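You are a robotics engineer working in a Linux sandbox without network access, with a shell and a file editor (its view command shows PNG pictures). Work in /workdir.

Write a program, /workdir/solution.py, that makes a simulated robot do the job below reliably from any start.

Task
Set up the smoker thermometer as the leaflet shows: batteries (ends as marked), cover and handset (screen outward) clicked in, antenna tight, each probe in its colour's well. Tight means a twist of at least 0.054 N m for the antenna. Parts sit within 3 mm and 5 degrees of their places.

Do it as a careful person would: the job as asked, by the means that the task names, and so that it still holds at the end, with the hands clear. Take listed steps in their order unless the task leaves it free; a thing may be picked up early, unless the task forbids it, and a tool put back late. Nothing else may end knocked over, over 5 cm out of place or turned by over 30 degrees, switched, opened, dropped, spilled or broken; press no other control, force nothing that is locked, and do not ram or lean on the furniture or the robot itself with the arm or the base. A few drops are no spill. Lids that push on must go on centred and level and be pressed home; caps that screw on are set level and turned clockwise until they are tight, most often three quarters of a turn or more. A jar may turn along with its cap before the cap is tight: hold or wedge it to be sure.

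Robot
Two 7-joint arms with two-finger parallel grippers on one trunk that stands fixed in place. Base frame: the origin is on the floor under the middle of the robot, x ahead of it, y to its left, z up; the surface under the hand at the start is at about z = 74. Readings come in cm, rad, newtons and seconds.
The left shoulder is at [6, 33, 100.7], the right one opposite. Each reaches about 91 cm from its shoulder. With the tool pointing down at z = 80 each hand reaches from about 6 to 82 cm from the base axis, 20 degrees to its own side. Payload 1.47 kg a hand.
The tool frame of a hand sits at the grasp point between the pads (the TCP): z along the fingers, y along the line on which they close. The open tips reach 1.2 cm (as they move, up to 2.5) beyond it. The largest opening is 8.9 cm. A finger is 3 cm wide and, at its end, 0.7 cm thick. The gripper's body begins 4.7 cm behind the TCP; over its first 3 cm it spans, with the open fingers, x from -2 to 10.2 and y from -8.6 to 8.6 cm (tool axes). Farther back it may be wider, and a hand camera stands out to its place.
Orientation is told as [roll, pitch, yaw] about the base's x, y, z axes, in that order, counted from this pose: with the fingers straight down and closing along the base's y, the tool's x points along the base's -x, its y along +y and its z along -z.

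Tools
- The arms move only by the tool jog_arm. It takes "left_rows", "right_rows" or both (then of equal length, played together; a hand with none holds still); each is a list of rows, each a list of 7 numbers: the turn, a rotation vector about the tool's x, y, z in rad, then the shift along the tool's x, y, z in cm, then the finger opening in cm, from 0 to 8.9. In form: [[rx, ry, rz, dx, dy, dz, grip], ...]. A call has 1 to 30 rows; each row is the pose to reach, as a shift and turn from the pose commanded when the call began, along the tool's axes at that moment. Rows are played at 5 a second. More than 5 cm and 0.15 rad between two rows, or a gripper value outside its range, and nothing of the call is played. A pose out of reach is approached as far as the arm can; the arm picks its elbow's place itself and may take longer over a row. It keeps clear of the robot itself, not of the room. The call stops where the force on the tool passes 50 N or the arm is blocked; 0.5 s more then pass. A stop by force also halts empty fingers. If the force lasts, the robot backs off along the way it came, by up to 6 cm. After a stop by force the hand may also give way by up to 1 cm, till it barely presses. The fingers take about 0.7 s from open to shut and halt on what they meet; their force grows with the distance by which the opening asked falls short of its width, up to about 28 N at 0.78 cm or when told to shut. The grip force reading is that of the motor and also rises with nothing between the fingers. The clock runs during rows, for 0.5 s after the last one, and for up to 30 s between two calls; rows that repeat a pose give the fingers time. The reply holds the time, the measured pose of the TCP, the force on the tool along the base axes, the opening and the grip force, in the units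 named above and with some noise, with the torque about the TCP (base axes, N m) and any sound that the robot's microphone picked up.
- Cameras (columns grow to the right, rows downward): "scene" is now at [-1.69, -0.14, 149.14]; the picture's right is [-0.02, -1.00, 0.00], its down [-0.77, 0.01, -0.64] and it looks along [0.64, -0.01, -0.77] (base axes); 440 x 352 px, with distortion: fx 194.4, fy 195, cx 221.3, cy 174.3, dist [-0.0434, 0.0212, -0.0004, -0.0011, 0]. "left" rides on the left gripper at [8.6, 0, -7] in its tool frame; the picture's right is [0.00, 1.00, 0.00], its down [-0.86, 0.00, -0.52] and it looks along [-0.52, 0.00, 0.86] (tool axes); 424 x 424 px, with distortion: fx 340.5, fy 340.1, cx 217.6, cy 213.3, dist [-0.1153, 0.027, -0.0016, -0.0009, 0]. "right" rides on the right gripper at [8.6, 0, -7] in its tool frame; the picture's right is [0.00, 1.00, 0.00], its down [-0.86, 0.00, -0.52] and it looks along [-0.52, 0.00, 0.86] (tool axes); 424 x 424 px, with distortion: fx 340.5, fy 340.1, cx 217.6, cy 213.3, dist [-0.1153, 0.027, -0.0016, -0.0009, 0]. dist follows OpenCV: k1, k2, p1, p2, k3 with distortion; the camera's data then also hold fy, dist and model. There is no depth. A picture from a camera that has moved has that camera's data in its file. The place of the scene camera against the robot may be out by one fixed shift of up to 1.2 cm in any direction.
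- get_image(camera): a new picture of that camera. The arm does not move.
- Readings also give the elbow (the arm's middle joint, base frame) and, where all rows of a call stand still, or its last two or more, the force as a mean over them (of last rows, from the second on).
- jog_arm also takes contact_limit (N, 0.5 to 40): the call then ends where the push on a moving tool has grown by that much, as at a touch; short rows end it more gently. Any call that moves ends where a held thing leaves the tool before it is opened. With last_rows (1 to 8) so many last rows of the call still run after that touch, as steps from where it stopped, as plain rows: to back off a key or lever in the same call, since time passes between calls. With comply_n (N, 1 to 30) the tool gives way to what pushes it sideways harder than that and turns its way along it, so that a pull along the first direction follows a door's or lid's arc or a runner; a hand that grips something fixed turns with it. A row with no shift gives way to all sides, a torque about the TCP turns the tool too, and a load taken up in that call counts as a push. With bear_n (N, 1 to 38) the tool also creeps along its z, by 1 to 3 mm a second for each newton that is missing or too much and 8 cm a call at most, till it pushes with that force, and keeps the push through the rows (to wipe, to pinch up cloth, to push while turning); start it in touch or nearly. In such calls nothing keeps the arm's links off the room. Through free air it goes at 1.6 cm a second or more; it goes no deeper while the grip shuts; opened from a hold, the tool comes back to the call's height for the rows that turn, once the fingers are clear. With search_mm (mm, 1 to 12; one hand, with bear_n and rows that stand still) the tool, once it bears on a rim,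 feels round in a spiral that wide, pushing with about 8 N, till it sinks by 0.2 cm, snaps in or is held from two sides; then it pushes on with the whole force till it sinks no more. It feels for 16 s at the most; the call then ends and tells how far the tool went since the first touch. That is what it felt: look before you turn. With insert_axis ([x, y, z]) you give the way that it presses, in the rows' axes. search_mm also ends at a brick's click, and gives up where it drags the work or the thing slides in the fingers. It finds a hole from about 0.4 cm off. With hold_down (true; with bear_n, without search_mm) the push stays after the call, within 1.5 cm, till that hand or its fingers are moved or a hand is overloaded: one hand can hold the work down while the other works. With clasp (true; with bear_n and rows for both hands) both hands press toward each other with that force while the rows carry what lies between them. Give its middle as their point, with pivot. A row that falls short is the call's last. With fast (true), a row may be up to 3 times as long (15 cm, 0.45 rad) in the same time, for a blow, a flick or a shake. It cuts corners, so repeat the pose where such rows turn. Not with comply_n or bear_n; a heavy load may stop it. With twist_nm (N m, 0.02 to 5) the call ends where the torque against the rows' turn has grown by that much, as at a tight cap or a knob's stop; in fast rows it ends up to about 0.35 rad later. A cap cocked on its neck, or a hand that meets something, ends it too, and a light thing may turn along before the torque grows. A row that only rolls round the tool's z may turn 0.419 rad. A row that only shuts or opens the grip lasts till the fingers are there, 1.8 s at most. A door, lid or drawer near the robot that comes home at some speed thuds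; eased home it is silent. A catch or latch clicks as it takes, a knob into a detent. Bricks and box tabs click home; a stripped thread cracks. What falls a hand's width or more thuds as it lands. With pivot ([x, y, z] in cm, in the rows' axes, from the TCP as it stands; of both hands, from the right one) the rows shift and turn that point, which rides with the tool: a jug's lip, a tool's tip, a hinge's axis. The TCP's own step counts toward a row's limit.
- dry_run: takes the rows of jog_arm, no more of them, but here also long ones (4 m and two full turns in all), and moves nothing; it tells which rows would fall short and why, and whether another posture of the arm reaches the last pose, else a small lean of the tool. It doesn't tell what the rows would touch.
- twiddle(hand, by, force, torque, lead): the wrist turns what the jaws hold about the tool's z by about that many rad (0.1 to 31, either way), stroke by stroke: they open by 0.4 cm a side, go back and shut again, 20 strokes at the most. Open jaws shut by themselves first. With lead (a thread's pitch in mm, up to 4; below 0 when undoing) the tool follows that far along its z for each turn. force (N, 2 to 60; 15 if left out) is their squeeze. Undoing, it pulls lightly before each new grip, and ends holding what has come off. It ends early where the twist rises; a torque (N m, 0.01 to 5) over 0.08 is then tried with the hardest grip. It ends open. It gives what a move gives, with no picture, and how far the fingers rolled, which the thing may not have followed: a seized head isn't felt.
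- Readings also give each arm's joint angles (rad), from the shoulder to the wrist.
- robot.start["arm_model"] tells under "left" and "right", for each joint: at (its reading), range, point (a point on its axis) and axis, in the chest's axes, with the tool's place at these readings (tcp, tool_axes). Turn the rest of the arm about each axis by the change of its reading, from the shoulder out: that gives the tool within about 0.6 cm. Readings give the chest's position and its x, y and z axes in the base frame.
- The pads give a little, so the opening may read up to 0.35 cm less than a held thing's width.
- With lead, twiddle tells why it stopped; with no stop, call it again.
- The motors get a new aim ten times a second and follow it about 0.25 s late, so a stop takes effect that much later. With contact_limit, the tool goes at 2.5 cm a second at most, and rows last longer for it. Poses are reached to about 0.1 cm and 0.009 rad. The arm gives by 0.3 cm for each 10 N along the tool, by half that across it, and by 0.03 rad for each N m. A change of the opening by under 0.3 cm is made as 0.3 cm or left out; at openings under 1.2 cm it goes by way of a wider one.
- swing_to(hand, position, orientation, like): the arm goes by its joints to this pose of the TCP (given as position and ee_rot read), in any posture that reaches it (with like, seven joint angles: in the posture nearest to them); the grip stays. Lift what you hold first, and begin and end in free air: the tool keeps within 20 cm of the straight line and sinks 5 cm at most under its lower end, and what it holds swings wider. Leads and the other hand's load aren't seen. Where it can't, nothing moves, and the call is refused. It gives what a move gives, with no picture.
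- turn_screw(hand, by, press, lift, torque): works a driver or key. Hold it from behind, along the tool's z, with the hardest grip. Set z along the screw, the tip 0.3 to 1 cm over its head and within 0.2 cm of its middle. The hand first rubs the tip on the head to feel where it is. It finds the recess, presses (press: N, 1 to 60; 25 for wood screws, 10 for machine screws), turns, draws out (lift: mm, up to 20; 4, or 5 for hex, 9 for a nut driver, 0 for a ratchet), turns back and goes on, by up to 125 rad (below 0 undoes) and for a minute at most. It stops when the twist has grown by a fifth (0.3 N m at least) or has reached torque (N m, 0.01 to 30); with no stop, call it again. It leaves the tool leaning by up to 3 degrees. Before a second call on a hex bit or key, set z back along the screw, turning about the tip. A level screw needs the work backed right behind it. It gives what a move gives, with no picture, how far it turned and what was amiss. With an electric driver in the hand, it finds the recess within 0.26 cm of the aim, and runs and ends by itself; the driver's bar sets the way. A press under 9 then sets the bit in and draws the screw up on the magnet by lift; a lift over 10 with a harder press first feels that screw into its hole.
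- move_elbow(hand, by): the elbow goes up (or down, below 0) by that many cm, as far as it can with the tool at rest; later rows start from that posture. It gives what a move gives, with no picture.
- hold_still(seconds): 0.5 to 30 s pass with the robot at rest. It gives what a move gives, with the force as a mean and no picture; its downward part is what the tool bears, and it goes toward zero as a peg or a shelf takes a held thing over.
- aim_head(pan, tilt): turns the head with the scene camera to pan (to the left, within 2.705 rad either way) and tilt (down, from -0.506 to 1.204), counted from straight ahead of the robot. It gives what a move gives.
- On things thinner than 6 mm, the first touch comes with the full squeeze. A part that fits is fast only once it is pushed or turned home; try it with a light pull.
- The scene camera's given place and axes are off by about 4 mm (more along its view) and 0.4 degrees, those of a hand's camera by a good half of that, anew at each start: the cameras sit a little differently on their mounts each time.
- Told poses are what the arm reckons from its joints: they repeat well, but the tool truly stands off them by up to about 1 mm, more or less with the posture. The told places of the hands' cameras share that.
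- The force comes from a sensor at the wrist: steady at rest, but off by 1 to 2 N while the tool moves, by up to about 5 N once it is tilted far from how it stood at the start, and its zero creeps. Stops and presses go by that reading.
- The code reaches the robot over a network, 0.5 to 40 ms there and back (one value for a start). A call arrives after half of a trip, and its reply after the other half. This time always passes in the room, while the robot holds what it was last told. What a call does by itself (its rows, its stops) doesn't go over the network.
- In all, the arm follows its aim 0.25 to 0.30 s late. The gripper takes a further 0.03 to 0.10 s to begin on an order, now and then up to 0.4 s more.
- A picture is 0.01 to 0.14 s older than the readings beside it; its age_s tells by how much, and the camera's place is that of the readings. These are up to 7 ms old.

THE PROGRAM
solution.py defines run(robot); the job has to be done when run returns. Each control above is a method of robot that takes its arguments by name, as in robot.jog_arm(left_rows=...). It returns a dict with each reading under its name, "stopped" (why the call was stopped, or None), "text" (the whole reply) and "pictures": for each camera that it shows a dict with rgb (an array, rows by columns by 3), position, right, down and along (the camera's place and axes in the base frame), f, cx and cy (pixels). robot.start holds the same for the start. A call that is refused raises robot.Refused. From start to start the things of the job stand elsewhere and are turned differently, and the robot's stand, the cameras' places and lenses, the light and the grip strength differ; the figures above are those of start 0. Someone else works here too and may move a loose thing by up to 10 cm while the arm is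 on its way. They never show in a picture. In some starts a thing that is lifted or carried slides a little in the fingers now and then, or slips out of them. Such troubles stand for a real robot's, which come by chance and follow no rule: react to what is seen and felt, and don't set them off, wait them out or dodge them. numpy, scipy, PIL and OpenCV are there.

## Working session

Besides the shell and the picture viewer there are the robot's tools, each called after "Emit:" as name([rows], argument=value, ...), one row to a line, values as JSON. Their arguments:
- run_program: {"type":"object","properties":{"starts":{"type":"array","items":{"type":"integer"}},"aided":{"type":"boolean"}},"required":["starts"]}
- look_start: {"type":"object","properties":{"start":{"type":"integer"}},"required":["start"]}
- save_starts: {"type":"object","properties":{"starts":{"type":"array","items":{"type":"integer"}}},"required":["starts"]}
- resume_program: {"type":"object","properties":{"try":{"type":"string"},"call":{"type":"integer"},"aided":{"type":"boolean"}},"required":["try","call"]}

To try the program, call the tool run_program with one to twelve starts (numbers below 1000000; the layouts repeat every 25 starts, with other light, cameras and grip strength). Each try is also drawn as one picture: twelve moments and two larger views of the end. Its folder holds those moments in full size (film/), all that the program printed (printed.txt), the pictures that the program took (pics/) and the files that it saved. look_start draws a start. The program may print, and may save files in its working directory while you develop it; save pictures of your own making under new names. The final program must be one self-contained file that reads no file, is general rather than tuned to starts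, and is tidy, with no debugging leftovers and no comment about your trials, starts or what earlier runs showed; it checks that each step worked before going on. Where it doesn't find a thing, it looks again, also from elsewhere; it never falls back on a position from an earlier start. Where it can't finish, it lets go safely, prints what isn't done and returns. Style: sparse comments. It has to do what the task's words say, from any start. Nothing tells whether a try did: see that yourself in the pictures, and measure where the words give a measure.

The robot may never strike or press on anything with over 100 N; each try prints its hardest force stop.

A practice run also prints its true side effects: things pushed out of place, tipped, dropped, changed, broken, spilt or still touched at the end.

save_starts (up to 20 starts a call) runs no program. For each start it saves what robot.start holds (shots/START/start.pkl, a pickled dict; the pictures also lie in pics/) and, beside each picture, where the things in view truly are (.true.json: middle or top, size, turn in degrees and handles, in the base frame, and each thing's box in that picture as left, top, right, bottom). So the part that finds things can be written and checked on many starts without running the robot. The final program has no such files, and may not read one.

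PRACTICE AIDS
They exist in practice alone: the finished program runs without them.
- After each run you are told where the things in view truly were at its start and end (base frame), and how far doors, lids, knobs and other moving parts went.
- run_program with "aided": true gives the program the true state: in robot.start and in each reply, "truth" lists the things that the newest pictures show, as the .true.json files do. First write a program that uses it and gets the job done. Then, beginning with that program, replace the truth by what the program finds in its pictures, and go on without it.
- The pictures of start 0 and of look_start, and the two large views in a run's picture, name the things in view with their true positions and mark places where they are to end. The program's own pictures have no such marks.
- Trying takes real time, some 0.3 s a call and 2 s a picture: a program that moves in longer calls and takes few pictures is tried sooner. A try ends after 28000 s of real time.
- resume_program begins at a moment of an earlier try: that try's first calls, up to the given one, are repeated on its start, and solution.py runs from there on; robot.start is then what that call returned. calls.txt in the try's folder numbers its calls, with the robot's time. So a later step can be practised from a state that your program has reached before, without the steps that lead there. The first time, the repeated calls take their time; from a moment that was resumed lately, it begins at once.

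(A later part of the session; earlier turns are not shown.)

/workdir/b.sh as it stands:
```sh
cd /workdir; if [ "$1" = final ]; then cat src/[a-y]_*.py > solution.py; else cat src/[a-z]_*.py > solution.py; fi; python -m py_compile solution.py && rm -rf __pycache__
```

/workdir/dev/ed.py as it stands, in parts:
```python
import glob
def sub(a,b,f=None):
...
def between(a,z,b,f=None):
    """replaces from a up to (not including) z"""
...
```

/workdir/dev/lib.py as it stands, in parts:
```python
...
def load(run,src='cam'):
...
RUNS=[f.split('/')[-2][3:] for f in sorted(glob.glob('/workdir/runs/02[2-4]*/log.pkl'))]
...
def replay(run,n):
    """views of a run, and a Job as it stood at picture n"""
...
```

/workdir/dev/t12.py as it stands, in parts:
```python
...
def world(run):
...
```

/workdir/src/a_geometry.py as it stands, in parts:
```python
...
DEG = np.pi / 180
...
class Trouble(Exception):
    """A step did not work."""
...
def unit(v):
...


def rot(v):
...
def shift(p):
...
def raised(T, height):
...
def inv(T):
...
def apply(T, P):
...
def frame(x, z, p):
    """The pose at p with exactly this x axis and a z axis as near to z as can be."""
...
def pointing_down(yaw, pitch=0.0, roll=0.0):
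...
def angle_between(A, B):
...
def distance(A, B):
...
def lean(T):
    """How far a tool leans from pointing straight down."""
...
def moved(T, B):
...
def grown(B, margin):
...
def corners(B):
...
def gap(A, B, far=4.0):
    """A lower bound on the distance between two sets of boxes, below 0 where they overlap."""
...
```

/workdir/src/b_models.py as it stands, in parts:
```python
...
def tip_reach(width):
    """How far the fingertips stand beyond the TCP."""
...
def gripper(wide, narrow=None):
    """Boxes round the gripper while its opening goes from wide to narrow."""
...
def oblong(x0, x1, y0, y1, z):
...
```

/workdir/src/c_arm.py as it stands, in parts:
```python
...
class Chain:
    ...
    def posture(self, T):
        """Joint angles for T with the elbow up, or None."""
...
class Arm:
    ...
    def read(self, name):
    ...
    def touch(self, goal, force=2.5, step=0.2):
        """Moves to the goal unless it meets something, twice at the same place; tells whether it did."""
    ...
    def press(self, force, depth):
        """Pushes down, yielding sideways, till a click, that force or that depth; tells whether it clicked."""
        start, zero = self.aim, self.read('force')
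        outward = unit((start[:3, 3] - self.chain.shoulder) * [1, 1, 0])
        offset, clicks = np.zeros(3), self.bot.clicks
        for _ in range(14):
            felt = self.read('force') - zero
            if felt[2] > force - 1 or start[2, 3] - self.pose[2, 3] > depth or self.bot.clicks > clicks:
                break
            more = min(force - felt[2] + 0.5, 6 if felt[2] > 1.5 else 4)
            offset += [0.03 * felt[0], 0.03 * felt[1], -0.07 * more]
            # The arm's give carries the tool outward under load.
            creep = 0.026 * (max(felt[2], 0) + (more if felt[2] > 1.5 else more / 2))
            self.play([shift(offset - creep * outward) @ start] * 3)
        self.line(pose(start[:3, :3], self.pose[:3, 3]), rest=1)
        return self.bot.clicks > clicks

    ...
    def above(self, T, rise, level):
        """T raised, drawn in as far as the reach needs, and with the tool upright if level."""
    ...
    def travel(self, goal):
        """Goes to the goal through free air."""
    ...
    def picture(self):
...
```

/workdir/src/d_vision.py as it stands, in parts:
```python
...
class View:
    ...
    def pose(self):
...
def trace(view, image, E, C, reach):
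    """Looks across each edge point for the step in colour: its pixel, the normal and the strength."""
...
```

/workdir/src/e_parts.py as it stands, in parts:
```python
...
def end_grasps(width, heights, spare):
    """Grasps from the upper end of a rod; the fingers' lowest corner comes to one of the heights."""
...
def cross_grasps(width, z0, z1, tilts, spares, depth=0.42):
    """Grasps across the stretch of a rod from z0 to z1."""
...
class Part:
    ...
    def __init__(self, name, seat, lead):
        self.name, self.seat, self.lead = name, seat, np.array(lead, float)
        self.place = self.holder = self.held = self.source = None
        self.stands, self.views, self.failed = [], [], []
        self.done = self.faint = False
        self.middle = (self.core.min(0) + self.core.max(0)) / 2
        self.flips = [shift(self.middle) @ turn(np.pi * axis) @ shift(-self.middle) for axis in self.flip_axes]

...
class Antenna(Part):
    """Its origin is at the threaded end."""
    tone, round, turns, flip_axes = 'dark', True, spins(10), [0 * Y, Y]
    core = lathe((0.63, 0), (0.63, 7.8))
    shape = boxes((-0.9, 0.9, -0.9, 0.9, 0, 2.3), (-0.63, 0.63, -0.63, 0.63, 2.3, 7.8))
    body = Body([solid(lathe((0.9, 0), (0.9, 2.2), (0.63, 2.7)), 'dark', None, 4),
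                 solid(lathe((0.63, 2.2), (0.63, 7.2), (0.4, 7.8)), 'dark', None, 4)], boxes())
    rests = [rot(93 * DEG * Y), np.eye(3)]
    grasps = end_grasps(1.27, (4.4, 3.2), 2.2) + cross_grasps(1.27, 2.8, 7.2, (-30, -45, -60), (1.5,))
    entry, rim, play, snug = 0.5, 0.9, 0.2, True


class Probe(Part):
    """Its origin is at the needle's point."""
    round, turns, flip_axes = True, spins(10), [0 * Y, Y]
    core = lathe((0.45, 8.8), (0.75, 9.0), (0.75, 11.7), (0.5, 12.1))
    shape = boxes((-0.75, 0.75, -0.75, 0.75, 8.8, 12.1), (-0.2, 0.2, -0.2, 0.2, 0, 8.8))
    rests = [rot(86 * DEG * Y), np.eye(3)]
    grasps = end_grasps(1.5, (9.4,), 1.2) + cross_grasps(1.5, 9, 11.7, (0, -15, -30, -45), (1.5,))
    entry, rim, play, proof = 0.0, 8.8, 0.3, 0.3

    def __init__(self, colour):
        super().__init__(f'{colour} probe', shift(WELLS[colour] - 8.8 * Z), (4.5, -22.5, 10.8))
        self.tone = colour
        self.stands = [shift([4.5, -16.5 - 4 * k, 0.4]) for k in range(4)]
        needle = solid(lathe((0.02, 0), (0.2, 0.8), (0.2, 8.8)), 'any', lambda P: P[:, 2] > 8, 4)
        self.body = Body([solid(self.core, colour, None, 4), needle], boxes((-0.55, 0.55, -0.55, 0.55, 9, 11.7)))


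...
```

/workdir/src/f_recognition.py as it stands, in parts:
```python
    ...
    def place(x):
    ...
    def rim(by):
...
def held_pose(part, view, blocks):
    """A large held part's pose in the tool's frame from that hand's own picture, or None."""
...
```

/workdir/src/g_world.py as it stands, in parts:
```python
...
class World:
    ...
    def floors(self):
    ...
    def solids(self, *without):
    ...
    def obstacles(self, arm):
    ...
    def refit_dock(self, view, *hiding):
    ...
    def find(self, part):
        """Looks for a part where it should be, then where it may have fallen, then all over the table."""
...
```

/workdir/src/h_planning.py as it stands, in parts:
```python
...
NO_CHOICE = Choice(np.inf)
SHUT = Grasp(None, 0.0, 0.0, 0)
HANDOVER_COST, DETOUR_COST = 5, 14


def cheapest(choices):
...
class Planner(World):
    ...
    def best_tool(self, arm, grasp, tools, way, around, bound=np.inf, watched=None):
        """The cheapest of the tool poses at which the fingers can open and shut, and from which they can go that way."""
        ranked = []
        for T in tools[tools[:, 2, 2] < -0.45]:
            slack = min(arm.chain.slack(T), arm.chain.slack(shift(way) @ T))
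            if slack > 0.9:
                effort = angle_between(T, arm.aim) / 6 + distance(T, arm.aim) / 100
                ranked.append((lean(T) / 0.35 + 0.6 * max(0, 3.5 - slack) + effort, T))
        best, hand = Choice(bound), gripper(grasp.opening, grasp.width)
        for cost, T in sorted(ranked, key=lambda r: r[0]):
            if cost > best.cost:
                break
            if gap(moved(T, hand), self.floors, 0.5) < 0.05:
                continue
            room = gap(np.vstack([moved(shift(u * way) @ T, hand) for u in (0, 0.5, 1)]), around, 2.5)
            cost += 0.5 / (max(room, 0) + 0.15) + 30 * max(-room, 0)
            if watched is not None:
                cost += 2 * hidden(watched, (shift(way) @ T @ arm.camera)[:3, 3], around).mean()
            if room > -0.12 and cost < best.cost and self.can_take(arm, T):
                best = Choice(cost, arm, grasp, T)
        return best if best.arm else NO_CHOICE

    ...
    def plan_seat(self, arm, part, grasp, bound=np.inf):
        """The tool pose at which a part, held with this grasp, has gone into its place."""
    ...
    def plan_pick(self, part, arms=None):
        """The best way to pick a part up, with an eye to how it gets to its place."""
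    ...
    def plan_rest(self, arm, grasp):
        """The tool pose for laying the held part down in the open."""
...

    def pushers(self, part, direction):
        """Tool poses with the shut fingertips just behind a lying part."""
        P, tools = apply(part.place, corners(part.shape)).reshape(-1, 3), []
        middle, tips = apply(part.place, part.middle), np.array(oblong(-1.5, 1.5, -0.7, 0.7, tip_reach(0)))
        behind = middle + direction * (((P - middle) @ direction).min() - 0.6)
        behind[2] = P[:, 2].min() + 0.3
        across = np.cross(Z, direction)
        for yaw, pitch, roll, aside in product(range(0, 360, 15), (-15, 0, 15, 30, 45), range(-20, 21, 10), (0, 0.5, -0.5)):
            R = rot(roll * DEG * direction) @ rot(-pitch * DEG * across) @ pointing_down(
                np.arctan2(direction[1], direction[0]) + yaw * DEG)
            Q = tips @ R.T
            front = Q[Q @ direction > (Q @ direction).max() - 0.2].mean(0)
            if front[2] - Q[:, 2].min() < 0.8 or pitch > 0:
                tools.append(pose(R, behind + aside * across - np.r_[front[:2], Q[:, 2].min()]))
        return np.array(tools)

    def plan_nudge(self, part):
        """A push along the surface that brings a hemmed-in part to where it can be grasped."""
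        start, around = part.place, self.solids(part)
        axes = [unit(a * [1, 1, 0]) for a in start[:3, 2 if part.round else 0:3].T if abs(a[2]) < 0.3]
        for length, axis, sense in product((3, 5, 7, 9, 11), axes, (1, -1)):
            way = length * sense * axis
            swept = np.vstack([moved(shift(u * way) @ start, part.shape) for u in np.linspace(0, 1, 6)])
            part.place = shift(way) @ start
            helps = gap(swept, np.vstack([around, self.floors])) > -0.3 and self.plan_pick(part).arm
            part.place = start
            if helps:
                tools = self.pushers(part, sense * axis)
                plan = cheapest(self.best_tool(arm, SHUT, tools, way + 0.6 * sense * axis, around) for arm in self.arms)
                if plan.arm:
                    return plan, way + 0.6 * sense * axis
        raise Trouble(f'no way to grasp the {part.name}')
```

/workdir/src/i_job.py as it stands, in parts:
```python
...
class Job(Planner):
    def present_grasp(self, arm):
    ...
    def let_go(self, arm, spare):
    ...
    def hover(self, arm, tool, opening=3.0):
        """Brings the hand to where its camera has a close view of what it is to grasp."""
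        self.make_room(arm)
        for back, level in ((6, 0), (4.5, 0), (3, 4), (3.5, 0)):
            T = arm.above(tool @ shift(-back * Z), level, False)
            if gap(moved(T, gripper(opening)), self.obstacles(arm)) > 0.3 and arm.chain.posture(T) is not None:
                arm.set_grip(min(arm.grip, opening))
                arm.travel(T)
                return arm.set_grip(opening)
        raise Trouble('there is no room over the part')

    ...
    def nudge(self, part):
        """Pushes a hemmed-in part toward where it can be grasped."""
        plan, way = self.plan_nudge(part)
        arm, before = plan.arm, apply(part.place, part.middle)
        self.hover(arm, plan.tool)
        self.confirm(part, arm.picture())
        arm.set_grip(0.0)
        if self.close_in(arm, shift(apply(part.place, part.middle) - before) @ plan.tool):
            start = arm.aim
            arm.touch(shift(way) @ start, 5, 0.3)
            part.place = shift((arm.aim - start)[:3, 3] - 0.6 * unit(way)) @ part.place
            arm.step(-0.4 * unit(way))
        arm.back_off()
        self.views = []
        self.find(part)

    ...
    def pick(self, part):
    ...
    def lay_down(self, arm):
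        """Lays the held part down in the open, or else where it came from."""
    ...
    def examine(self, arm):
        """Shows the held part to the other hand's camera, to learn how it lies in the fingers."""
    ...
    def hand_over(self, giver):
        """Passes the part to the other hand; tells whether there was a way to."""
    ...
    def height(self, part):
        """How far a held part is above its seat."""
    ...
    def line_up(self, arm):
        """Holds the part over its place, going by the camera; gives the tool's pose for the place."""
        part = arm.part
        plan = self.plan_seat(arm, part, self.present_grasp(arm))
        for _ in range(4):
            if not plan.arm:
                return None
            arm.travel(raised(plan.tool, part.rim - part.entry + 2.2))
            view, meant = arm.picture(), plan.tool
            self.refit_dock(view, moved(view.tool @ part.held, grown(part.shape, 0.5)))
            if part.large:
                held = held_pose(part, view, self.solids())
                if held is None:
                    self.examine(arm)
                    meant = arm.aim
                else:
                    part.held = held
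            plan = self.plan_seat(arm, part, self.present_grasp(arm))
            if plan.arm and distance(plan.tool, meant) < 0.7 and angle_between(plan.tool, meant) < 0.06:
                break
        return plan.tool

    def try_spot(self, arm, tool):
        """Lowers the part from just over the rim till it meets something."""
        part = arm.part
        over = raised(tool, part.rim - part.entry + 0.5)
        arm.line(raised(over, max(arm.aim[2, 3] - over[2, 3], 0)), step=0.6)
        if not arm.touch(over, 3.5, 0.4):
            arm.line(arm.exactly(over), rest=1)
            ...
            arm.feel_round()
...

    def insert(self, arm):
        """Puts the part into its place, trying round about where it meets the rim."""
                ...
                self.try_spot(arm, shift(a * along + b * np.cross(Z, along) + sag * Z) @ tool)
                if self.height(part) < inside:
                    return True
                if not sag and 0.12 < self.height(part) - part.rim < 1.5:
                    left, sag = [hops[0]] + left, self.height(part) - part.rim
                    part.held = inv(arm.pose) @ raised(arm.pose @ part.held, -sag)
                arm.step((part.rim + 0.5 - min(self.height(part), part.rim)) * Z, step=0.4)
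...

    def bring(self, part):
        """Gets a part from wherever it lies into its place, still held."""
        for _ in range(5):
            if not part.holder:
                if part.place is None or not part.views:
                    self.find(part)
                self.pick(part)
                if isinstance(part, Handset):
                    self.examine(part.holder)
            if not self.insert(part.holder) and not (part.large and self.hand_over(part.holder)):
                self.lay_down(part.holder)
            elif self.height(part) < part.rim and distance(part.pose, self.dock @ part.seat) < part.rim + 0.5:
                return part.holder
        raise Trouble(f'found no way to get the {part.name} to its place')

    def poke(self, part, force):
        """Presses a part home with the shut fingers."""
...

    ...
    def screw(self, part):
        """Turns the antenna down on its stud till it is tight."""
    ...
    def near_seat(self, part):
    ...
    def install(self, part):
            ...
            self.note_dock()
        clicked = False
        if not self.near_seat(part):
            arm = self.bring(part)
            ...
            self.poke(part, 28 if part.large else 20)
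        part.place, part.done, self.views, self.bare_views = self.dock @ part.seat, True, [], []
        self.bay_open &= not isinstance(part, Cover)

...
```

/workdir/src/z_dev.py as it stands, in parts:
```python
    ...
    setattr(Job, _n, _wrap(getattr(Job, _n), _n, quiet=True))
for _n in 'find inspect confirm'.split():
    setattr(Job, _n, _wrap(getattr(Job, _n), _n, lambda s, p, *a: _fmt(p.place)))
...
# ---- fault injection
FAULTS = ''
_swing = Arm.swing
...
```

```bash
cd /workdir && PYTHONPATH=dev python - <<'E'
from ed import *
sub('''            felt = self.read('force') - zero
            if felt[2] > force - 1 or start[2, 3] - self.pose[2, 3] > depth or self.bot.clicks > clicks:
                break''', '''            felt, gone = self.read('force') - zero, (self.pose - origin)[:3, 3]
            if felt[2] > force - 1 or -gone[2] > depth or np.hypot(*gone[:2]) > 0.35 or self.bot.clicks > clicks:
                break''')
sub('''        start, zero = self.aim, self.read('force')
''', '''        start, origin, zero = self.aim, self.pose, self.read('force')
''')
between('''        plan = self.plan_seat(arm, part, self.present_grasp(arm))
        for _ in range(4):''', '''    def try_spot''', '''        plan = self.plan_seat(arm, part, self.present_grasp(arm))
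        for attempt in range(5):
            if not plan.arm:
                return None
            arm.travel(raised(plan.tool, part.rim - part.entry + 2.2))
            view, meant = arm.picture(), plan.tool
            self.refit_dock(view, moved(view.tool @ part.held, grown(part.shape, 0.5)))
            if part.large and attempt < 3:
                held = held_pose(part, view, self.solids())
                if held is None or distance(held, part.held) > 0.2 or angle_between(held, part.held) > 0.04:
                    self.examine(arm)
                    meant = arm.aim
                else:
                    part.held = held
            plan = self.plan_seat(arm, part, self.present_grasp(arm))
            if plan.arm and distance(plan.tool, meant) < 0.7 and angle_between(plan.tool, meant) < 0.06:
                break
        return plan.tool

''')
sub('''                if self.height(part) < inside:
                    return True
''', '''                if self.height(part) < inside:
                    if self.push_home(arm):
                        return True
                    break
''')
sub('''    def insert(self, arm):''', '''    def push_home(self, arm):
        """Presses on a part that has gone in; tells False if it turns out to stand on the rim."""
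        part = arm.part
        if part.large:
            part.clicked = arm.press(28, self.height(part) + 0.3)
            if not part.clicked and self.height(part) > -0.15:
                return arm.touch(raised(arm.aim, 1), 2.5)
        elif isinstance(part, Antenna):
            arm.press(5, 0.5)
        elif isinstance(part, Probe) and self.height(part) > 0.3:
            arm.press(6, self.height(part))
        return True

    def insert(self, arm):''')
between('''        clicked = False
        if not self.near_seat(part):''', '''        part.place, part.done, self.views''', '''        part.clicked = False
        if not self.near_seat(part):
            arm = self.bring(part)
            part.clicked &= self.height(part) < 0.4
            self.let_go(arm, 0.5 if isinstance(part, Battery) else 1.0)
        if isinstance(part, Antenna):
            self.screw(part)
        elif not isinstance(part, Probe) and not part.clicked:
            self.poke(part, 28 if part.large else 20)
''')
sub('''        self.done = self.faint = False''', '''        self.done = self.clicked = self.faint = False''')
between('''    def bring(self, part):''', '''    def poke(self''', '''    def bring(self, part):
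        """Gets a part from wherever it lies into its place, still held."""
        for _ in range(5):
            if not part.holder:
                if part.place is None or not part.views:
                    self.find(part)
                self.pick(part)
            if isinstance(part, Handset):
                self.examine(part.holder)
            if self.insert(part.holder):
                return part.holder
            if not (part.large and self.hand_over(part.holder)):
                self.lay_down(part.holder)
        raise Trouble(f'found no way to get the {part.name} to its place')

''')
E
cd dev; cat > t19.py <<'E'
from lib import *
import pickle
L=pickle.load(open('/workdir/runs/036_start201/log.pkl','rb'))
n=[i for i,c in enumerate(L) if c['parts'] and any(p is not None and np.linalg.norm(p[:3,3]-[75.09,-2.15,74.6])<.1 for _,p,_,_ in c['parts'])][0]
V,J=replay('036_start201',n)
arm=J.arms[1];tool=frame([0.08,-0.97,-0.24],[0.33,0.26,-0.91],[74.36,-7.34,76.94])
O=J.obstacles(arm)
for back, level in ((6, 0), (4.5, 0), (3, 4), (3.5, 0),(0,6)):
    T = arm.above(tool @ shift(-back * Z), level, False)
    for op in(3.,1.5,0.):
        g=[gap(moved(T,gripper(op)),O[k:k+1]) for k in range(len(O))];k=np.argmin(g)
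        print(back,level,op,round(g[k],2),O[k,3],arm.chain.posture(T) is not None)
E
python t19.py
```

```text
Traceback (most recent call last):
  File "/workdir/dev/t19.py", line 4, in <module>
    n=[i for i,c in enumerate(L) if c['parts'] and any(p is not None and np.linalg.norm(p[:3,3]-[75.09,-2.15,74.6])<.1 for _,p,_,_ in c['parts'])][0]
      ~~~~~~~~~~~~~~~~~~~~~~~~~~~~~~~~~~~~~~~~~~~~~~~~~~~~~~~~~~~~~~~~~~~~~~~~~~~~~~~~~~~~~~~~~~~~~~~~~~~~~~~~~~~~~~~~~~~~~~~~~~~~~~~~~~~~~~~~~~~~^^^
IndexError: list index out of range
```

```bash
cd /workdir/dev; sed -i 's/\[75.09,-2.15,74.6\])<.1/[75.2,-2.36,74.7])<9/; s/^V,J=replay(.036_start201.,n)/V,J=replay("036_start201",n+12);J.parts[[np.linalg.norm(p.place[:3,3]-[75,-5,75])<2 for p in J.parts].index(True)].place=frame([0,0,-1],[0,-1,0],[75.09,-2.15,74.7])/' t19.py; python t19.py
```

```text
Traceback (most recent call last):
  File "/workdir/dev/t19.py", line 5, in <module>
    V,J=replay("036_start201",n+12);J.parts[[np.linalg.norm(p.place[:3,3]-[75,-5,75])<2 for p in J.parts].index(True)].place=frame([0,0,-1],[0,-1,0],[75.09,-2.15,74.7])
                                                            ~~~~~~~^^^^^^
TypeError: 'NoneType' object is not subscriptable
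```

```bash
cd /workdir/dev; cat > t19.py <<'E'
from lib import *
V,J=replay('036_start201',33)
for p in J.parts[:3]:
    if p.place is None or np.linalg.norm(p.place[:3,3]-[75,-4,75])<4: p.place=frame([0,0,-1],[0,-1,0],[75.09,-2.15,74.7])
arm=J.arms[1];tool=frame([0.08,-0.97,-0.24],[0.33,0.26,-0.91],[74.36,-7.34,76.94])
O=J.obstacles(arm)
for back, level in ((6, 0), (4.5, 0), (3, 4), (3.5, 0),(0,6)):
    T = arm.above(tool @ shift(-back * Z), level, False)
    for op in(3.,0.):
        g=[gap(moved(T,gripper(op)),O[k:k+1]) for k in range(len(O))];k=np.argmin(g)
        print(back,level,op,round(g[k],2),O[k,3],arm.chain.posture(T) is not None)
E
python t19.py
```

```text
6 0 3.0 -1.1 [ 63.506 -11.314  81.864] True
6 0 0.0 0.1 [ 63.506 -11.314  81.864] True
4.5 0 3.0 -1.1 [ 63.506 -11.314  81.864] True
4.5 0 0.0 0.1 [ 63.506 -11.314  81.864] True
3 4 3.0 0.27 [ 63.506 -11.314  81.864] True
3 4 0.0 1.47 [ 63.506 -11.314  81.864] True
3.5 0 3.0 -1.01 [ 63.506 -11.314  81.864] True
3.5 0 0.0 0.11 [ 63.506 -11.314  81.864] True
0 6 3.0 0.95 [ 63.506 -11.314  81.864] True
0 6 0.0 2.15 [ 63.506 -11.314  81.864] True
```

```bash
cd /workdir && PYTHONPATH=dev python - <<'E'
from ed import *
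sub('''            room = gap(np.vstack([moved(shift(u * way) @ T, hand) for u in (0, 0.5, 1)]), around, 2.5)
''', '''            if gap(moved(T, hand), around, 0.5) < -0.12:
                continue
            passed = [shift(u * way) @ T @ shift(-back * Z) for u, back in ((0, 0), (0.5, 0), (1, 0), (0, 4), (1, 4))]
            room = gap(np.vstack([moved(P, hand) for P in passed]), around, 2.5)
''')
sub('''        for back, level in ((6, 0), (4.5, 0), (3, 4), (3.5, 0)):
            T = arm.above(tool @ shift(-back * Z), level, False)
            if gap(moved(T, gripper(opening)), self.obstacles(arm)) > 0.3 and arm.chain.posture(T) is not None:
''', '''        for back, rise in ((6, 0), (4.5, 0), (3, 4), (3.5, 0), (0, 6), (4, 8)):
            T = arm.above(tool @ shift(-back * Z), rise, False)
            if gap(moved(T, gripper(opening)), self.obstacles(arm)) > 0.3 and arm.chain.posture(T) is not None:
''')
E
cd dev; cat > mc.py <<'E'
"""Monte Carlo of the planning for parts lying anywhere: mc.py kind n seed [wall]"""
from t12 import *
kind,n,seed=sys.argv[1],int(sys.argv[2]),int(sys.argv[3]);rng=np.random.default_rng(seed)
worlds={}
def drop(J,p):
    idx=J.parts.index(p)
    for k,q in enumerate(J.parts):
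        q.place=J.dock@q.seat if k<idx else q.origin
    around=J.solids(p)
    while 1:
        c=rng.uniform([-16,-30],[16,34]);yaw=rng.uniform(0,2*np.pi)
        R=p.rests[0]
        if kind=='handset' and rng.random()<.5: R=R@rot(np.pi*Z)
        if 'wall' in sys.argv: yaw=rng.integers(4)*np.pi/2+rng.normal()*.04
        T=J.board@pose(rot(yaw*Z)@R,[*c,0])@shift(-p.middle)
        P=apply(T,corners(p.shape)).reshape(-1,3);Q=apply(inv(J.board),P)
        on=(abs(Q[:,0])<12)&(abs(Q[:,1])<31);dk=(abs(Q[:,0])<6.3)&(abs(Q[:,1])<11.8)
        floor=78 if dk.all() else 75.2 if on.all() else 74
        T=raised(T,floor-P[:,2].min()+.02)
        if p.round and kind!='battery': T=raised(T,-.1)
        g=gap(moved(T,p.shape),np.vstack([around[5:] if floor==78 else around]+[J.floors[:1]]*(floor==74)))
        if g>0 and ('wall' not in sys.argv or g<.25): return T
for i in range(n):
    run=RUNS[rng.integers(len(RUNS))]
    if run not in worlds:
        worlds[run]=world(run)
        for q in worlds[run].parts: q.origin=q.place
    J=worlds[run];p=[q for q in J.parts if kind in q.name];p=p[rng.integers(len(p))]
    p.place=drop(J,p);t0=time.time();c=J.plan_pick(p);out=''
    where='%s (%.1f %.1f %.1f) yaw %.0f'%(run[-3:],*apply(inv(J.board)@p.place,p.middle),np.arctan2(*p.place[1::-1,2 if p.round else 1])/DEG)
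    if not c.arm:
        try:
            r=J.plan_nudge(p);way=r[1];out='nudge %.0f way %s '%(r[0].cost,way.round(1));p.place=shift(way-.6*unit(way))@p.place;c=J.plan_pick(p)
        except Trouble: pass
    if not c.arm: print('NONE',where,'%.0fs'%(time.time()-t0),flush=True)
    else:
        s=J.plan_seat(c.arm,p,c.grasp)
        rest='' if s.arm or p.large else 'rest' if (setattr(c.arm,'part',p) or J.plan_rest(c.arm,c.grasp).arm) else 'NOREST'
        c.arm.part=None
        print('ok  ',where,out,'%s %.0f lean %d > %s %s'%(c.arm.side[0],c.cost,lean(c.tool)/DEG+.5,'%d'%(lean(s.tool)/DEG+.5) if s.arm else 'X',rest),'%.0fs'%(time.time()-t0),flush=True)
E
export OMP_NUM_THREADS=1 OPENBLAS_NUM_THREADS=1
(timeout 560 python mc.py battery 60 1 > /tmp/mc1.txt 2>&1; timeout 200 python mc.py battery 20 1 wall > /tmp/mc2.txt 2>&1) & timeout 560 python mc.py probe 40 1 > /tmp/mc3.txt 2>&1; wait %1 2>/dev/null; for k in 1 2 3; do echo mc$k $(grep -c ^ok /tmp/mc$k.txt) $(grep -c nudge /tmp/mc$k.txt) $(grep -c "> X" /tmp/mc$k.txt); grep -v ^ok /tmp/mc$k.txt|tail -20; done
```

```text
mc1 52 1 8
NONE 120 (8.1 -20.5 0.7) yaw -65 19s
NONE 102 (9.2 -17.7 0.7) yaw -71 23s
NONE 123 (8.6 -16.5 0.7) yaw -61 15s
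NONE 107 (9.9 -8.1 0.7) yaw -164 4s
NONE 119 (7.9 -1.7 0.7) yaw 75 16s
NONE 113 (0.3 -20.8 0.7) yaw -102 25s
NONE 109 (13.3 -19.9 -0.5) yaw -87 18s
NONE 101 (8.0 -24.6 0.7) yaw 113 13s
mc2 20 2 5
mc3 35 5 15
NONE 101 (15.1 -11.7 -0.4) yaw -91 2s
NONE 110 (14.3 -7.6 -0.4) yaw -88 2s
NONE 109 (13.3 -19.9 -0.4) yaw -87 2s
NONE 100 (9.7 -11.7 0.8) yaw 82 3s
NONE 123 (7.6 -6.4 0.8) yaw 107 2s
```

```bash
cd /workdir && PYTHONPATH=dev python - <<'E'
from ed import *
between('''    def pushers(self''', None, '''    def pushers(self, part, direction):
        """Tool poses with the shut fingertips just behind a lying part."""
        P, tools = apply(part.place, corners(part.shape)).reshape(-1, 3), []
        rear = P[P @ direction < (P @ direction).min() + 1.5].mean(0)
        behind = rear + direction * (((P - rear) @ direction).min() - NUDGE_GAP)
        behind[2] = P[:, 2].min() + 0.3
        across, tips = np.cross(Z, direction), np.array(oblong(-1.5, 1.5, -0.7, 0.7, tip_reach(0)))
        for yaw, pitch, roll in product(range(0, 360, 15), (-30, -15, 0, 15, 30, 45), range(-30, 31, 10)):
            R = rot(roll * DEG * direction) @ rot(-pitch * DEG * across) @ pointing_down(
                np.arctan2(direction[1], direction[0]) + yaw * DEG)
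            Q = tips @ R.T
            front = Q[Q @ direction > (Q @ direction).max() - 0.3]
            if front[:, 2].mean() - Q[:, 2].min() < 0.8 or pitch > 0:
                wide = np.ptp(front @ across) > 2.5
                tools += [pose(R, behind + aside * across - np.r_[front.mean(0)[:2], Q[:, 2].min()])
                          for aside in (0, 0.5, -0.5) + (1, -1, 1.4, -1.4) * int(wide)]
        return np.array(tools)

    def plan_nudge(self, part):
        """A push along the surface that brings a hemmed-in part to where it can be grasped."""
        start, around = part.place, self.solids(part)
        own = [unit(a * [1, 1, 0]) for a in start[:3, [2] if part.round else [0, 1, 2]].T if abs(a[2]) < 0.3]
        others = [a for a in self.board[:3, :2].T if all(abs(a @ b) < 0.99 for b in own)]
        for axes in (own, others):
            open_ways = [(d, self.pushers(part, d)) for axis in axes for d in (axis, -axis)]
            for length in (3, 5, 8, 11, 15, 20):
                for direction, tools in open_ways[:]:
                    way = (length + NUDGE_GAP) * direction
                    swept = [moved(shift(u * direction) @ start, part.shape) for u in np.arange(length + 1)]
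                    plan = NO_CHOICE
                    if gap(np.vstack(swept), np.vstack([around, self.floors])) > -0.3:
                        plan = cheapest(self.best_tool(arm, SHUT, tools, way, around) for arm in self.arms)
                    if not plan.arm:
                        open_ways = [w for w in open_ways if w[0] is not direction]
                        continue
                    part.place = shift(length * direction) @ start
                    helps, part.place = self.plan_pick(part).arm, start
                    if helps:
                        return plan, way
        raise Trouble(f'no way to grasp the {part.name}')
''')
sub('HANDOVER_COST, DETOUR_COST = 5, 14', 'HANDOVER_COST, DETOUR_COST = 5, 14\nNUDGE_GAP = 0.6')
sub('''[:3, 3] - 0.6 * unit(way)) @ part.place''', '''[:3, 3] - NUDGE_GAP * unit(way)) @ part.place''')
sub('''            passed = [shift(u * way) @ T @ shift(-back * Z) for u, back in ((0, 0), (0.5, 0), (1, 0), (0, 4), (1, 4))]
''', '''            passed = [shift(u * way) @ T for u in np.linspace(0, 1, 3 + int(np.linalg.norm(way[:2]) / 2))]
            passed += [P @ shift(-4 * Z) for P in (passed[0], passed[-1])]
''')
sub('''    grasps = end_grasps(1.5, (9.4,), 1.2) + cross_grasps(1.5, 9, 11.7, (0, -15, -30, -45), (1.5,))''',
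    '''    grasps = end_grasps(1.5, (9.4,), 1.2) + cross_grasps(1.5, 9, 11.7, range(-45, 46, 15), (1.6, 0.6))''')
sub('''    grasps = end_grasps(1.27, (4.4, 3.2), 2.2) + cross_grasps(1.27, 2.8, 7.2, (-30, -45, -60), (1.5,))''',
    '''    grasps = end_grasps(1.27, (4.4, 3.2), 2.2) + cross_grasps(1.27, 2.8, 7.2, (30, 0, -30, -45, -60), (1.6, 0.6))''')
E
cd dev; export OMP_NUM_THREADS=1 OPENBLAS_NUM_THREADS=1
(timeout 570 python mc.py battery 60 1 > /tmp/mc1.txt 2>&1) & (timeout 300 python mc.py probe 40 1 > /tmp/mc3.txt 2>&1;timeout 270 python mc.py antenna 30 1 > /tmp/mc2.txt 2>&1); wait; for k in 1 2 3; do echo mc$k $(grep -c ^ok /tmp/mc$k.txt) $(grep -c nudge /tmp/mc$k.txt) $(grep -c "> X" /tmp/mc$k.txt); grep -v ^ok /tmp/mc$k.txt|tail -20; grep nudge /tmp/mc$k.txt; done; grep -h NOREST /tmp/mc?.txt
```

```text
mc1 56 5 12
NONE 120 (8.1 -20.5 0.7) yaw -65 8s
NONE 107 (9.9 -8.1 0.7) yaw -164 5s
NONE 119 (7.9 -1.7 0.7) yaw 75 13s
NONE 101 (8.0 -24.6 0.7) yaw 113 10s
ok   102 (9.2 -17.7 0.7) yaw -71 nudge 2 way [0.  8.6 0. ]  r 24 lean 5 > X rest 14s
ok   123 (8.6 -16.5 0.7) yaw -61 nudge 2 way [0.  8.6 0. ]  r 22 lean 9 > X rest 20s
ok   121 (15.9 -14.4 -0.5) yaw 92 nudge 5 way [  0.5 -11.6  -0. ]  r 11 lean 16 > 32  15s
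ok   113 (0.3 -20.8 0.7) yaw -102 nudge 4 way [-0.  -5.6 -0. ]  r 21 lean 45 > X rest 22s
ok   109 (13.3 -19.9 -0.5) yaw -87 nudge 5 way [ 0.2 -3.6  0. ]  r 18 lean 0 > X rest 5s
mc2 28 3 3
NONE 109 (13.3 -19.9 -0.4) yaw -87 4s
NONE 102 (8.3 -19.9 0.8) yaw 72 3s
ok   124 (8.6 -16.5 0.8) yaw -61 nudge 6 way [ 0.  20.6  0. ]  l 20 lean 27 > X rest 10s
ok   117 (-13.5 1.3 -0.4) yaw 77 nudge 1 way [-0.8 -3.5  0. ]  r 9 lean 33 > 60  3s
ok   122 (7.4 8.5 0.8) yaw 104 nudge 2 way [-0.8  3.5 -0. ]  l 12 lean 48 > 45  2s
mc3 37 5 14
NONE 101 (15.1 -11.7 -0.4) yaw -91 7s
NONE 109 (13.3 -19.9 -0.4) yaw -87 5s
NONE 100 (9.7 -11.7 0.8) yaw 82 7s
ok   101 (-0.9 -12.5 0.8) yaw 3 nudge 3 way [-5.6 -0.2 -0. ]  r 18 lean 4 > X rest 7s
ok   103 (-13.5 1.3 -0.4) yaw 77 nudge 1 way [-0.8 -3.5 -0. ]  l 11 lean 42 > 45  4s
ok   106 (-7.3 10.1 0.8) yaw -71 nudge 3 way [-1.2  3.4 -0. ]  l 17 lean 4 > X rest 5s
ok   123 (7.6 -6.4 0.8) yaw 107 nudge 4 way [ 0.  20.6  0. ]  l 12 lean 42 > 45  10s
ok   105 (9.7 -0.4 0.8) yaw 95 nudge 7 way [-0.3  3.6  0. ]  l 19 lean 15 > X rest 2s
```

```bash
cd /workdir/dev; export OMP_NUM_THREADS=1 OPENBLAS_NUM_THREADS=1; cat > t19.py <<'E'
from lib import *
V,J=replay('036_start211',33)
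p=[p for p in J.parts[:3] if p.place is None or np.linalg.norm(p.place[:3,3]-[66,4.7,75.9])<2][0];p.place=frame([0,0,-1],[0,1,0],[65.96,4.65,75.9])
t=time.time();r=J.plan_nudge(p);print(r[0].cost,r[0].tool,r[1],time.time()-t)
E
python t19.py & timeout 500 python t12.py | grep "NONE\|NUDGE\|X" | cut -c1-200; wait
```

```text
4.513180672521182 [[-0.985 -0.045 -0.168 67.798]
 [ 0.     0.966 -0.259  1.502]
 [ 0.174 -0.255 -0.951 78.246]
 [ 0.     0.     0.     1.   ]] [0.  8.6 0. ] 19.539285898208618
100 bat:l3/0>0 bat:l4/16>8 bat:l3/0>0 cov:l3/1>0 ant:l1/0>0 red:r3/0>0 yel:r3/0>0 gre:r3/0>0 blu:r2/0>0 han:r7/9>X 11s
102 bat:r5/21>0 bat:l4/0>0 bat:l5/5>5 cov:l3/8>8 ant:l3/8>8 red:r3/0>0 yel:r3/0>0 gre:r3/0>0 blu:r2/0>0 han:r9/0>X 13s
101 bat:l4/0>0 bat:l4/9>8 bat:NUDGE left 4 lean 35 way [ 0.1  3.6 -0. ] bat:r23/10>X cov:l3/0>0 ant:l1/0>0 red:r2/0>0 yel:r2/0>0 gre:r2/0>0 blu:r2/0>0 han:r8/12>X 14s
103 bat:l4/1>0 bat:l3/1>0 bat:l4/8>8 cov:l3/1>0 ant:l1/0>0 red:r5/16>16 yel:r5/16>16 gre:r5/16>16 blu:r5/8>8 han:r7/0>X 8s
104 bat:l3/0>0 bat:l4/0>0 bat:l9/10>0 cov:l3/0>0 ant:l1/0>0 red:r5/16>16 yel:r5/8>8 gre:r4/8>8 blu:r3/0>0 han:r6/1>X 13s
105 bat:l6/1>5 bat:l4/0>0 bat:l6/9>8 cov:l3/8>0 ant:l3/8>8 red:r4/8>8 yel:r4/0>0 gre:r3/0>0 blu:r3/0>0 han:r10/1>X 14s
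106 bat:l4/2>0 bat:l3/0>0 bat:l9/14>12 cov:l3/1>8 ant:l2/0>0 red:r4/8>8 yel:r5/8>8 gre:r4/8>8 blu:r4/0>0 han:r9/0>X 7s
107 bat:l4/1>0 bat:l5/0>0 bat:l10/30>30 cov:l3/1>8 ant:l2/0>0 red:r4/8>8 yel:r5/8>8 gre:r4/8>8 blu:r4/0>0 han:r8/0>X 16s
108 bat:l4/1>0 bat:l5/0>0 bat:l6/15>0 cov:l2/0>0 ant:l2/0>0 red:r2/0>0 yel:r2/0>0 gre:r2/0>0 blu:r2/0>0 han:r7/13>X 15s
109 bat:l3/0>0 bat:l5/2>0 bat:l11/45>45 cov:l3/1>8 ant:l1/0>0 red:r3/0>0 yel:r3/0>0 gre:r3/0>0 blu:r2/0>0 han:r7/16>X 11s
110 bat:l4/1>0 bat:l3/0>0 bat:l4/5>0 cov:l3/6>0 ant:l2/0>0 red:r2/0>0 yel:r2/0>0 gre:r2/0>0 blu:r2/0>0 han:r8/1>X 13s
111 bat:l4/1>0 bat:l5/0>0 bat:l4/1>0 cov:l3/2>8 ant:l1/0>0 red:r4/8>8 yel:r4/0>0 gre:r3/0>0 blu:r3/0>0 han:r8/0>X 9s
112 bat:l4/1>0 bat:l4/1>0 bat:l7/18>18 cov:l3/14>8 ant:l1/0>0 red:r5/16>16 yel:r5/8>8 gre:r4/8>8 blu:r3/0>0 han:r7/1>X 11s
114 bat:l10/31>30 bat:l4/2>0 bat:l7/15>0 cov:l3/1>8 ant:l3/8>8 red:r4/8>8 yel:r4/0>0 gre:r3/0>0 blu:r3/0>0 han:r10/13>X 12s
115 bat:l8/30>30 bat:l3/0>0 bat:l19/5>X cov:l2/0>0 ant:l1/0>0 red:r3/0>0 yel:r3/0>0 gre:r3/0>0 blu:r2/0>0 han:NUDGE right 2 lean 17 way [-3.5  0.9  0. ] han:r8/0>X 20s
116 bat:l4/0>0 bat:l5/0>0 bat:l3/1>0 cov:l2/0>0 ant:l1/0>0 red:r4/8>8 yel:r4/0>0 gre:r3/0>0 blu:r3/0>0 han:r7/15>X 12s
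117 bat:l4/1>0 bat:l3/1>0 bat:l6/15>0 cov:l3/0>0 ant:l2/0>0 red:r2/0>0 yel:r2/0>0 gre:r2/0>0 blu:r2/0>0 han:r8/0>X 10s
118 bat:l3/1>0 bat:l3/0>0 bat:l12/15>12 cov:l2/0>0 ant:l1/0>0 red:r5/16>16 yel:r5/8>8 gre:r4/8>8 blu:r3/0>0 han:r6/0>X 9s
119 bat:l4/0>0 bat:l5/1>0 bat:NUDGE right 7 lean 31 way [-0.1  8.6  0. ] bat:l21/15>X cov:l3/0>0 ant:l2/0>0 red:r4/8>8 yel:r5/8>8 gre:r4/8>8 blu:r4/0>0 han:l8/1>X 22s
120 bat:l4/1>0 bat:l4/0>0 bat:l6/2>0 cov:l4/6>16 ant:l1/0>0 red:r6/24>24 yel:r6/24>24 gre:r6/16>16 blu:r5/16>16 han:r8/1>X 10s
121 bat:l4/0>0 bat:l5/0>0 bat:l9/31>30 cov:l3/0>8 ant:l2/0>0 red:r6/24>24 yel:r6/24>24 gre:r6/16>16 blu:r5/16>16 han:r7/14>X 13s
122 bat:l9/30>30 bat:l3/0>0 bat:l6/15>0 cov:l3/2>8 ant:l2/0>0 red:r2/0>0 yel:r2/0>0 gre:r2/0>0 blu:r2/0>0 han:r7/1>X 14s
123 bat:l4/2>0 bat:l4/2>0 bat:l4/1>0 cov:l3/1>8 ant:l1/0>0 red:r2/0>0 yel:r2/0>0 gre:r2/0>0 blu:r2/0>0 han:r8/2>X 8s
124 bat:l3/0>0 bat:l5/1>0 bat:l4/1>0 cov:l2/0>0 ant:l1/0>0 red:r5/16>16 yel:r5/8>8 gre:r4/8>8 blu:r3/0>0 han:r7/11>X 12s
```

```bash
cd /workdir && sed -i "s/^FAULTS = ''/FAULTS = 'BCAPH'/" src/z_dev.py && sed -i "s/^for _n in 'find inspect confirm'/for _n in 'find inspect inspect_dock confirm'/" src/z_dev.py && sh b.sh && cat > dev/hops.py <<'E'
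import sys,glob,re
for f in sorted(glob.glob(f'/workdir/runs/{sys.argv[1]}*/trace.txt')):
    out=[];cur=None
    for l in open(f):
        m=re.search(r'>install (\w+)',l)
        if m: out.append('| '+m[1][:3]+'@%s'%l.split('.')[0].strip())
        m=re.search(r'<try_spot.* (\S+) *$',l)
        if m: out.append(m[1])
        if '>feel_round' in l: out.append('~')
        if '>examine' in l: out.append('E')
        if '>hand_over' in l: out.append('H')
        if '>lay_down' in l: out.append('L')
        if '>nudge' in l: out.append('N')
        if 'INJECT' in l: out.append('DROP')
        if '<press True' in l: out.append('c')
        if '!install' in l: out.append('!!')
    s=' '.join(out)
    if len(sys.argv)<3: s=re.sub(r'\| \w+@\d+ (~ )?-?0\.\d+ (c )?(?=\||$)','.',s+' ')
    print(f.split('/')[-2][9:],s[:600])
E
```

```text
(no output)
```

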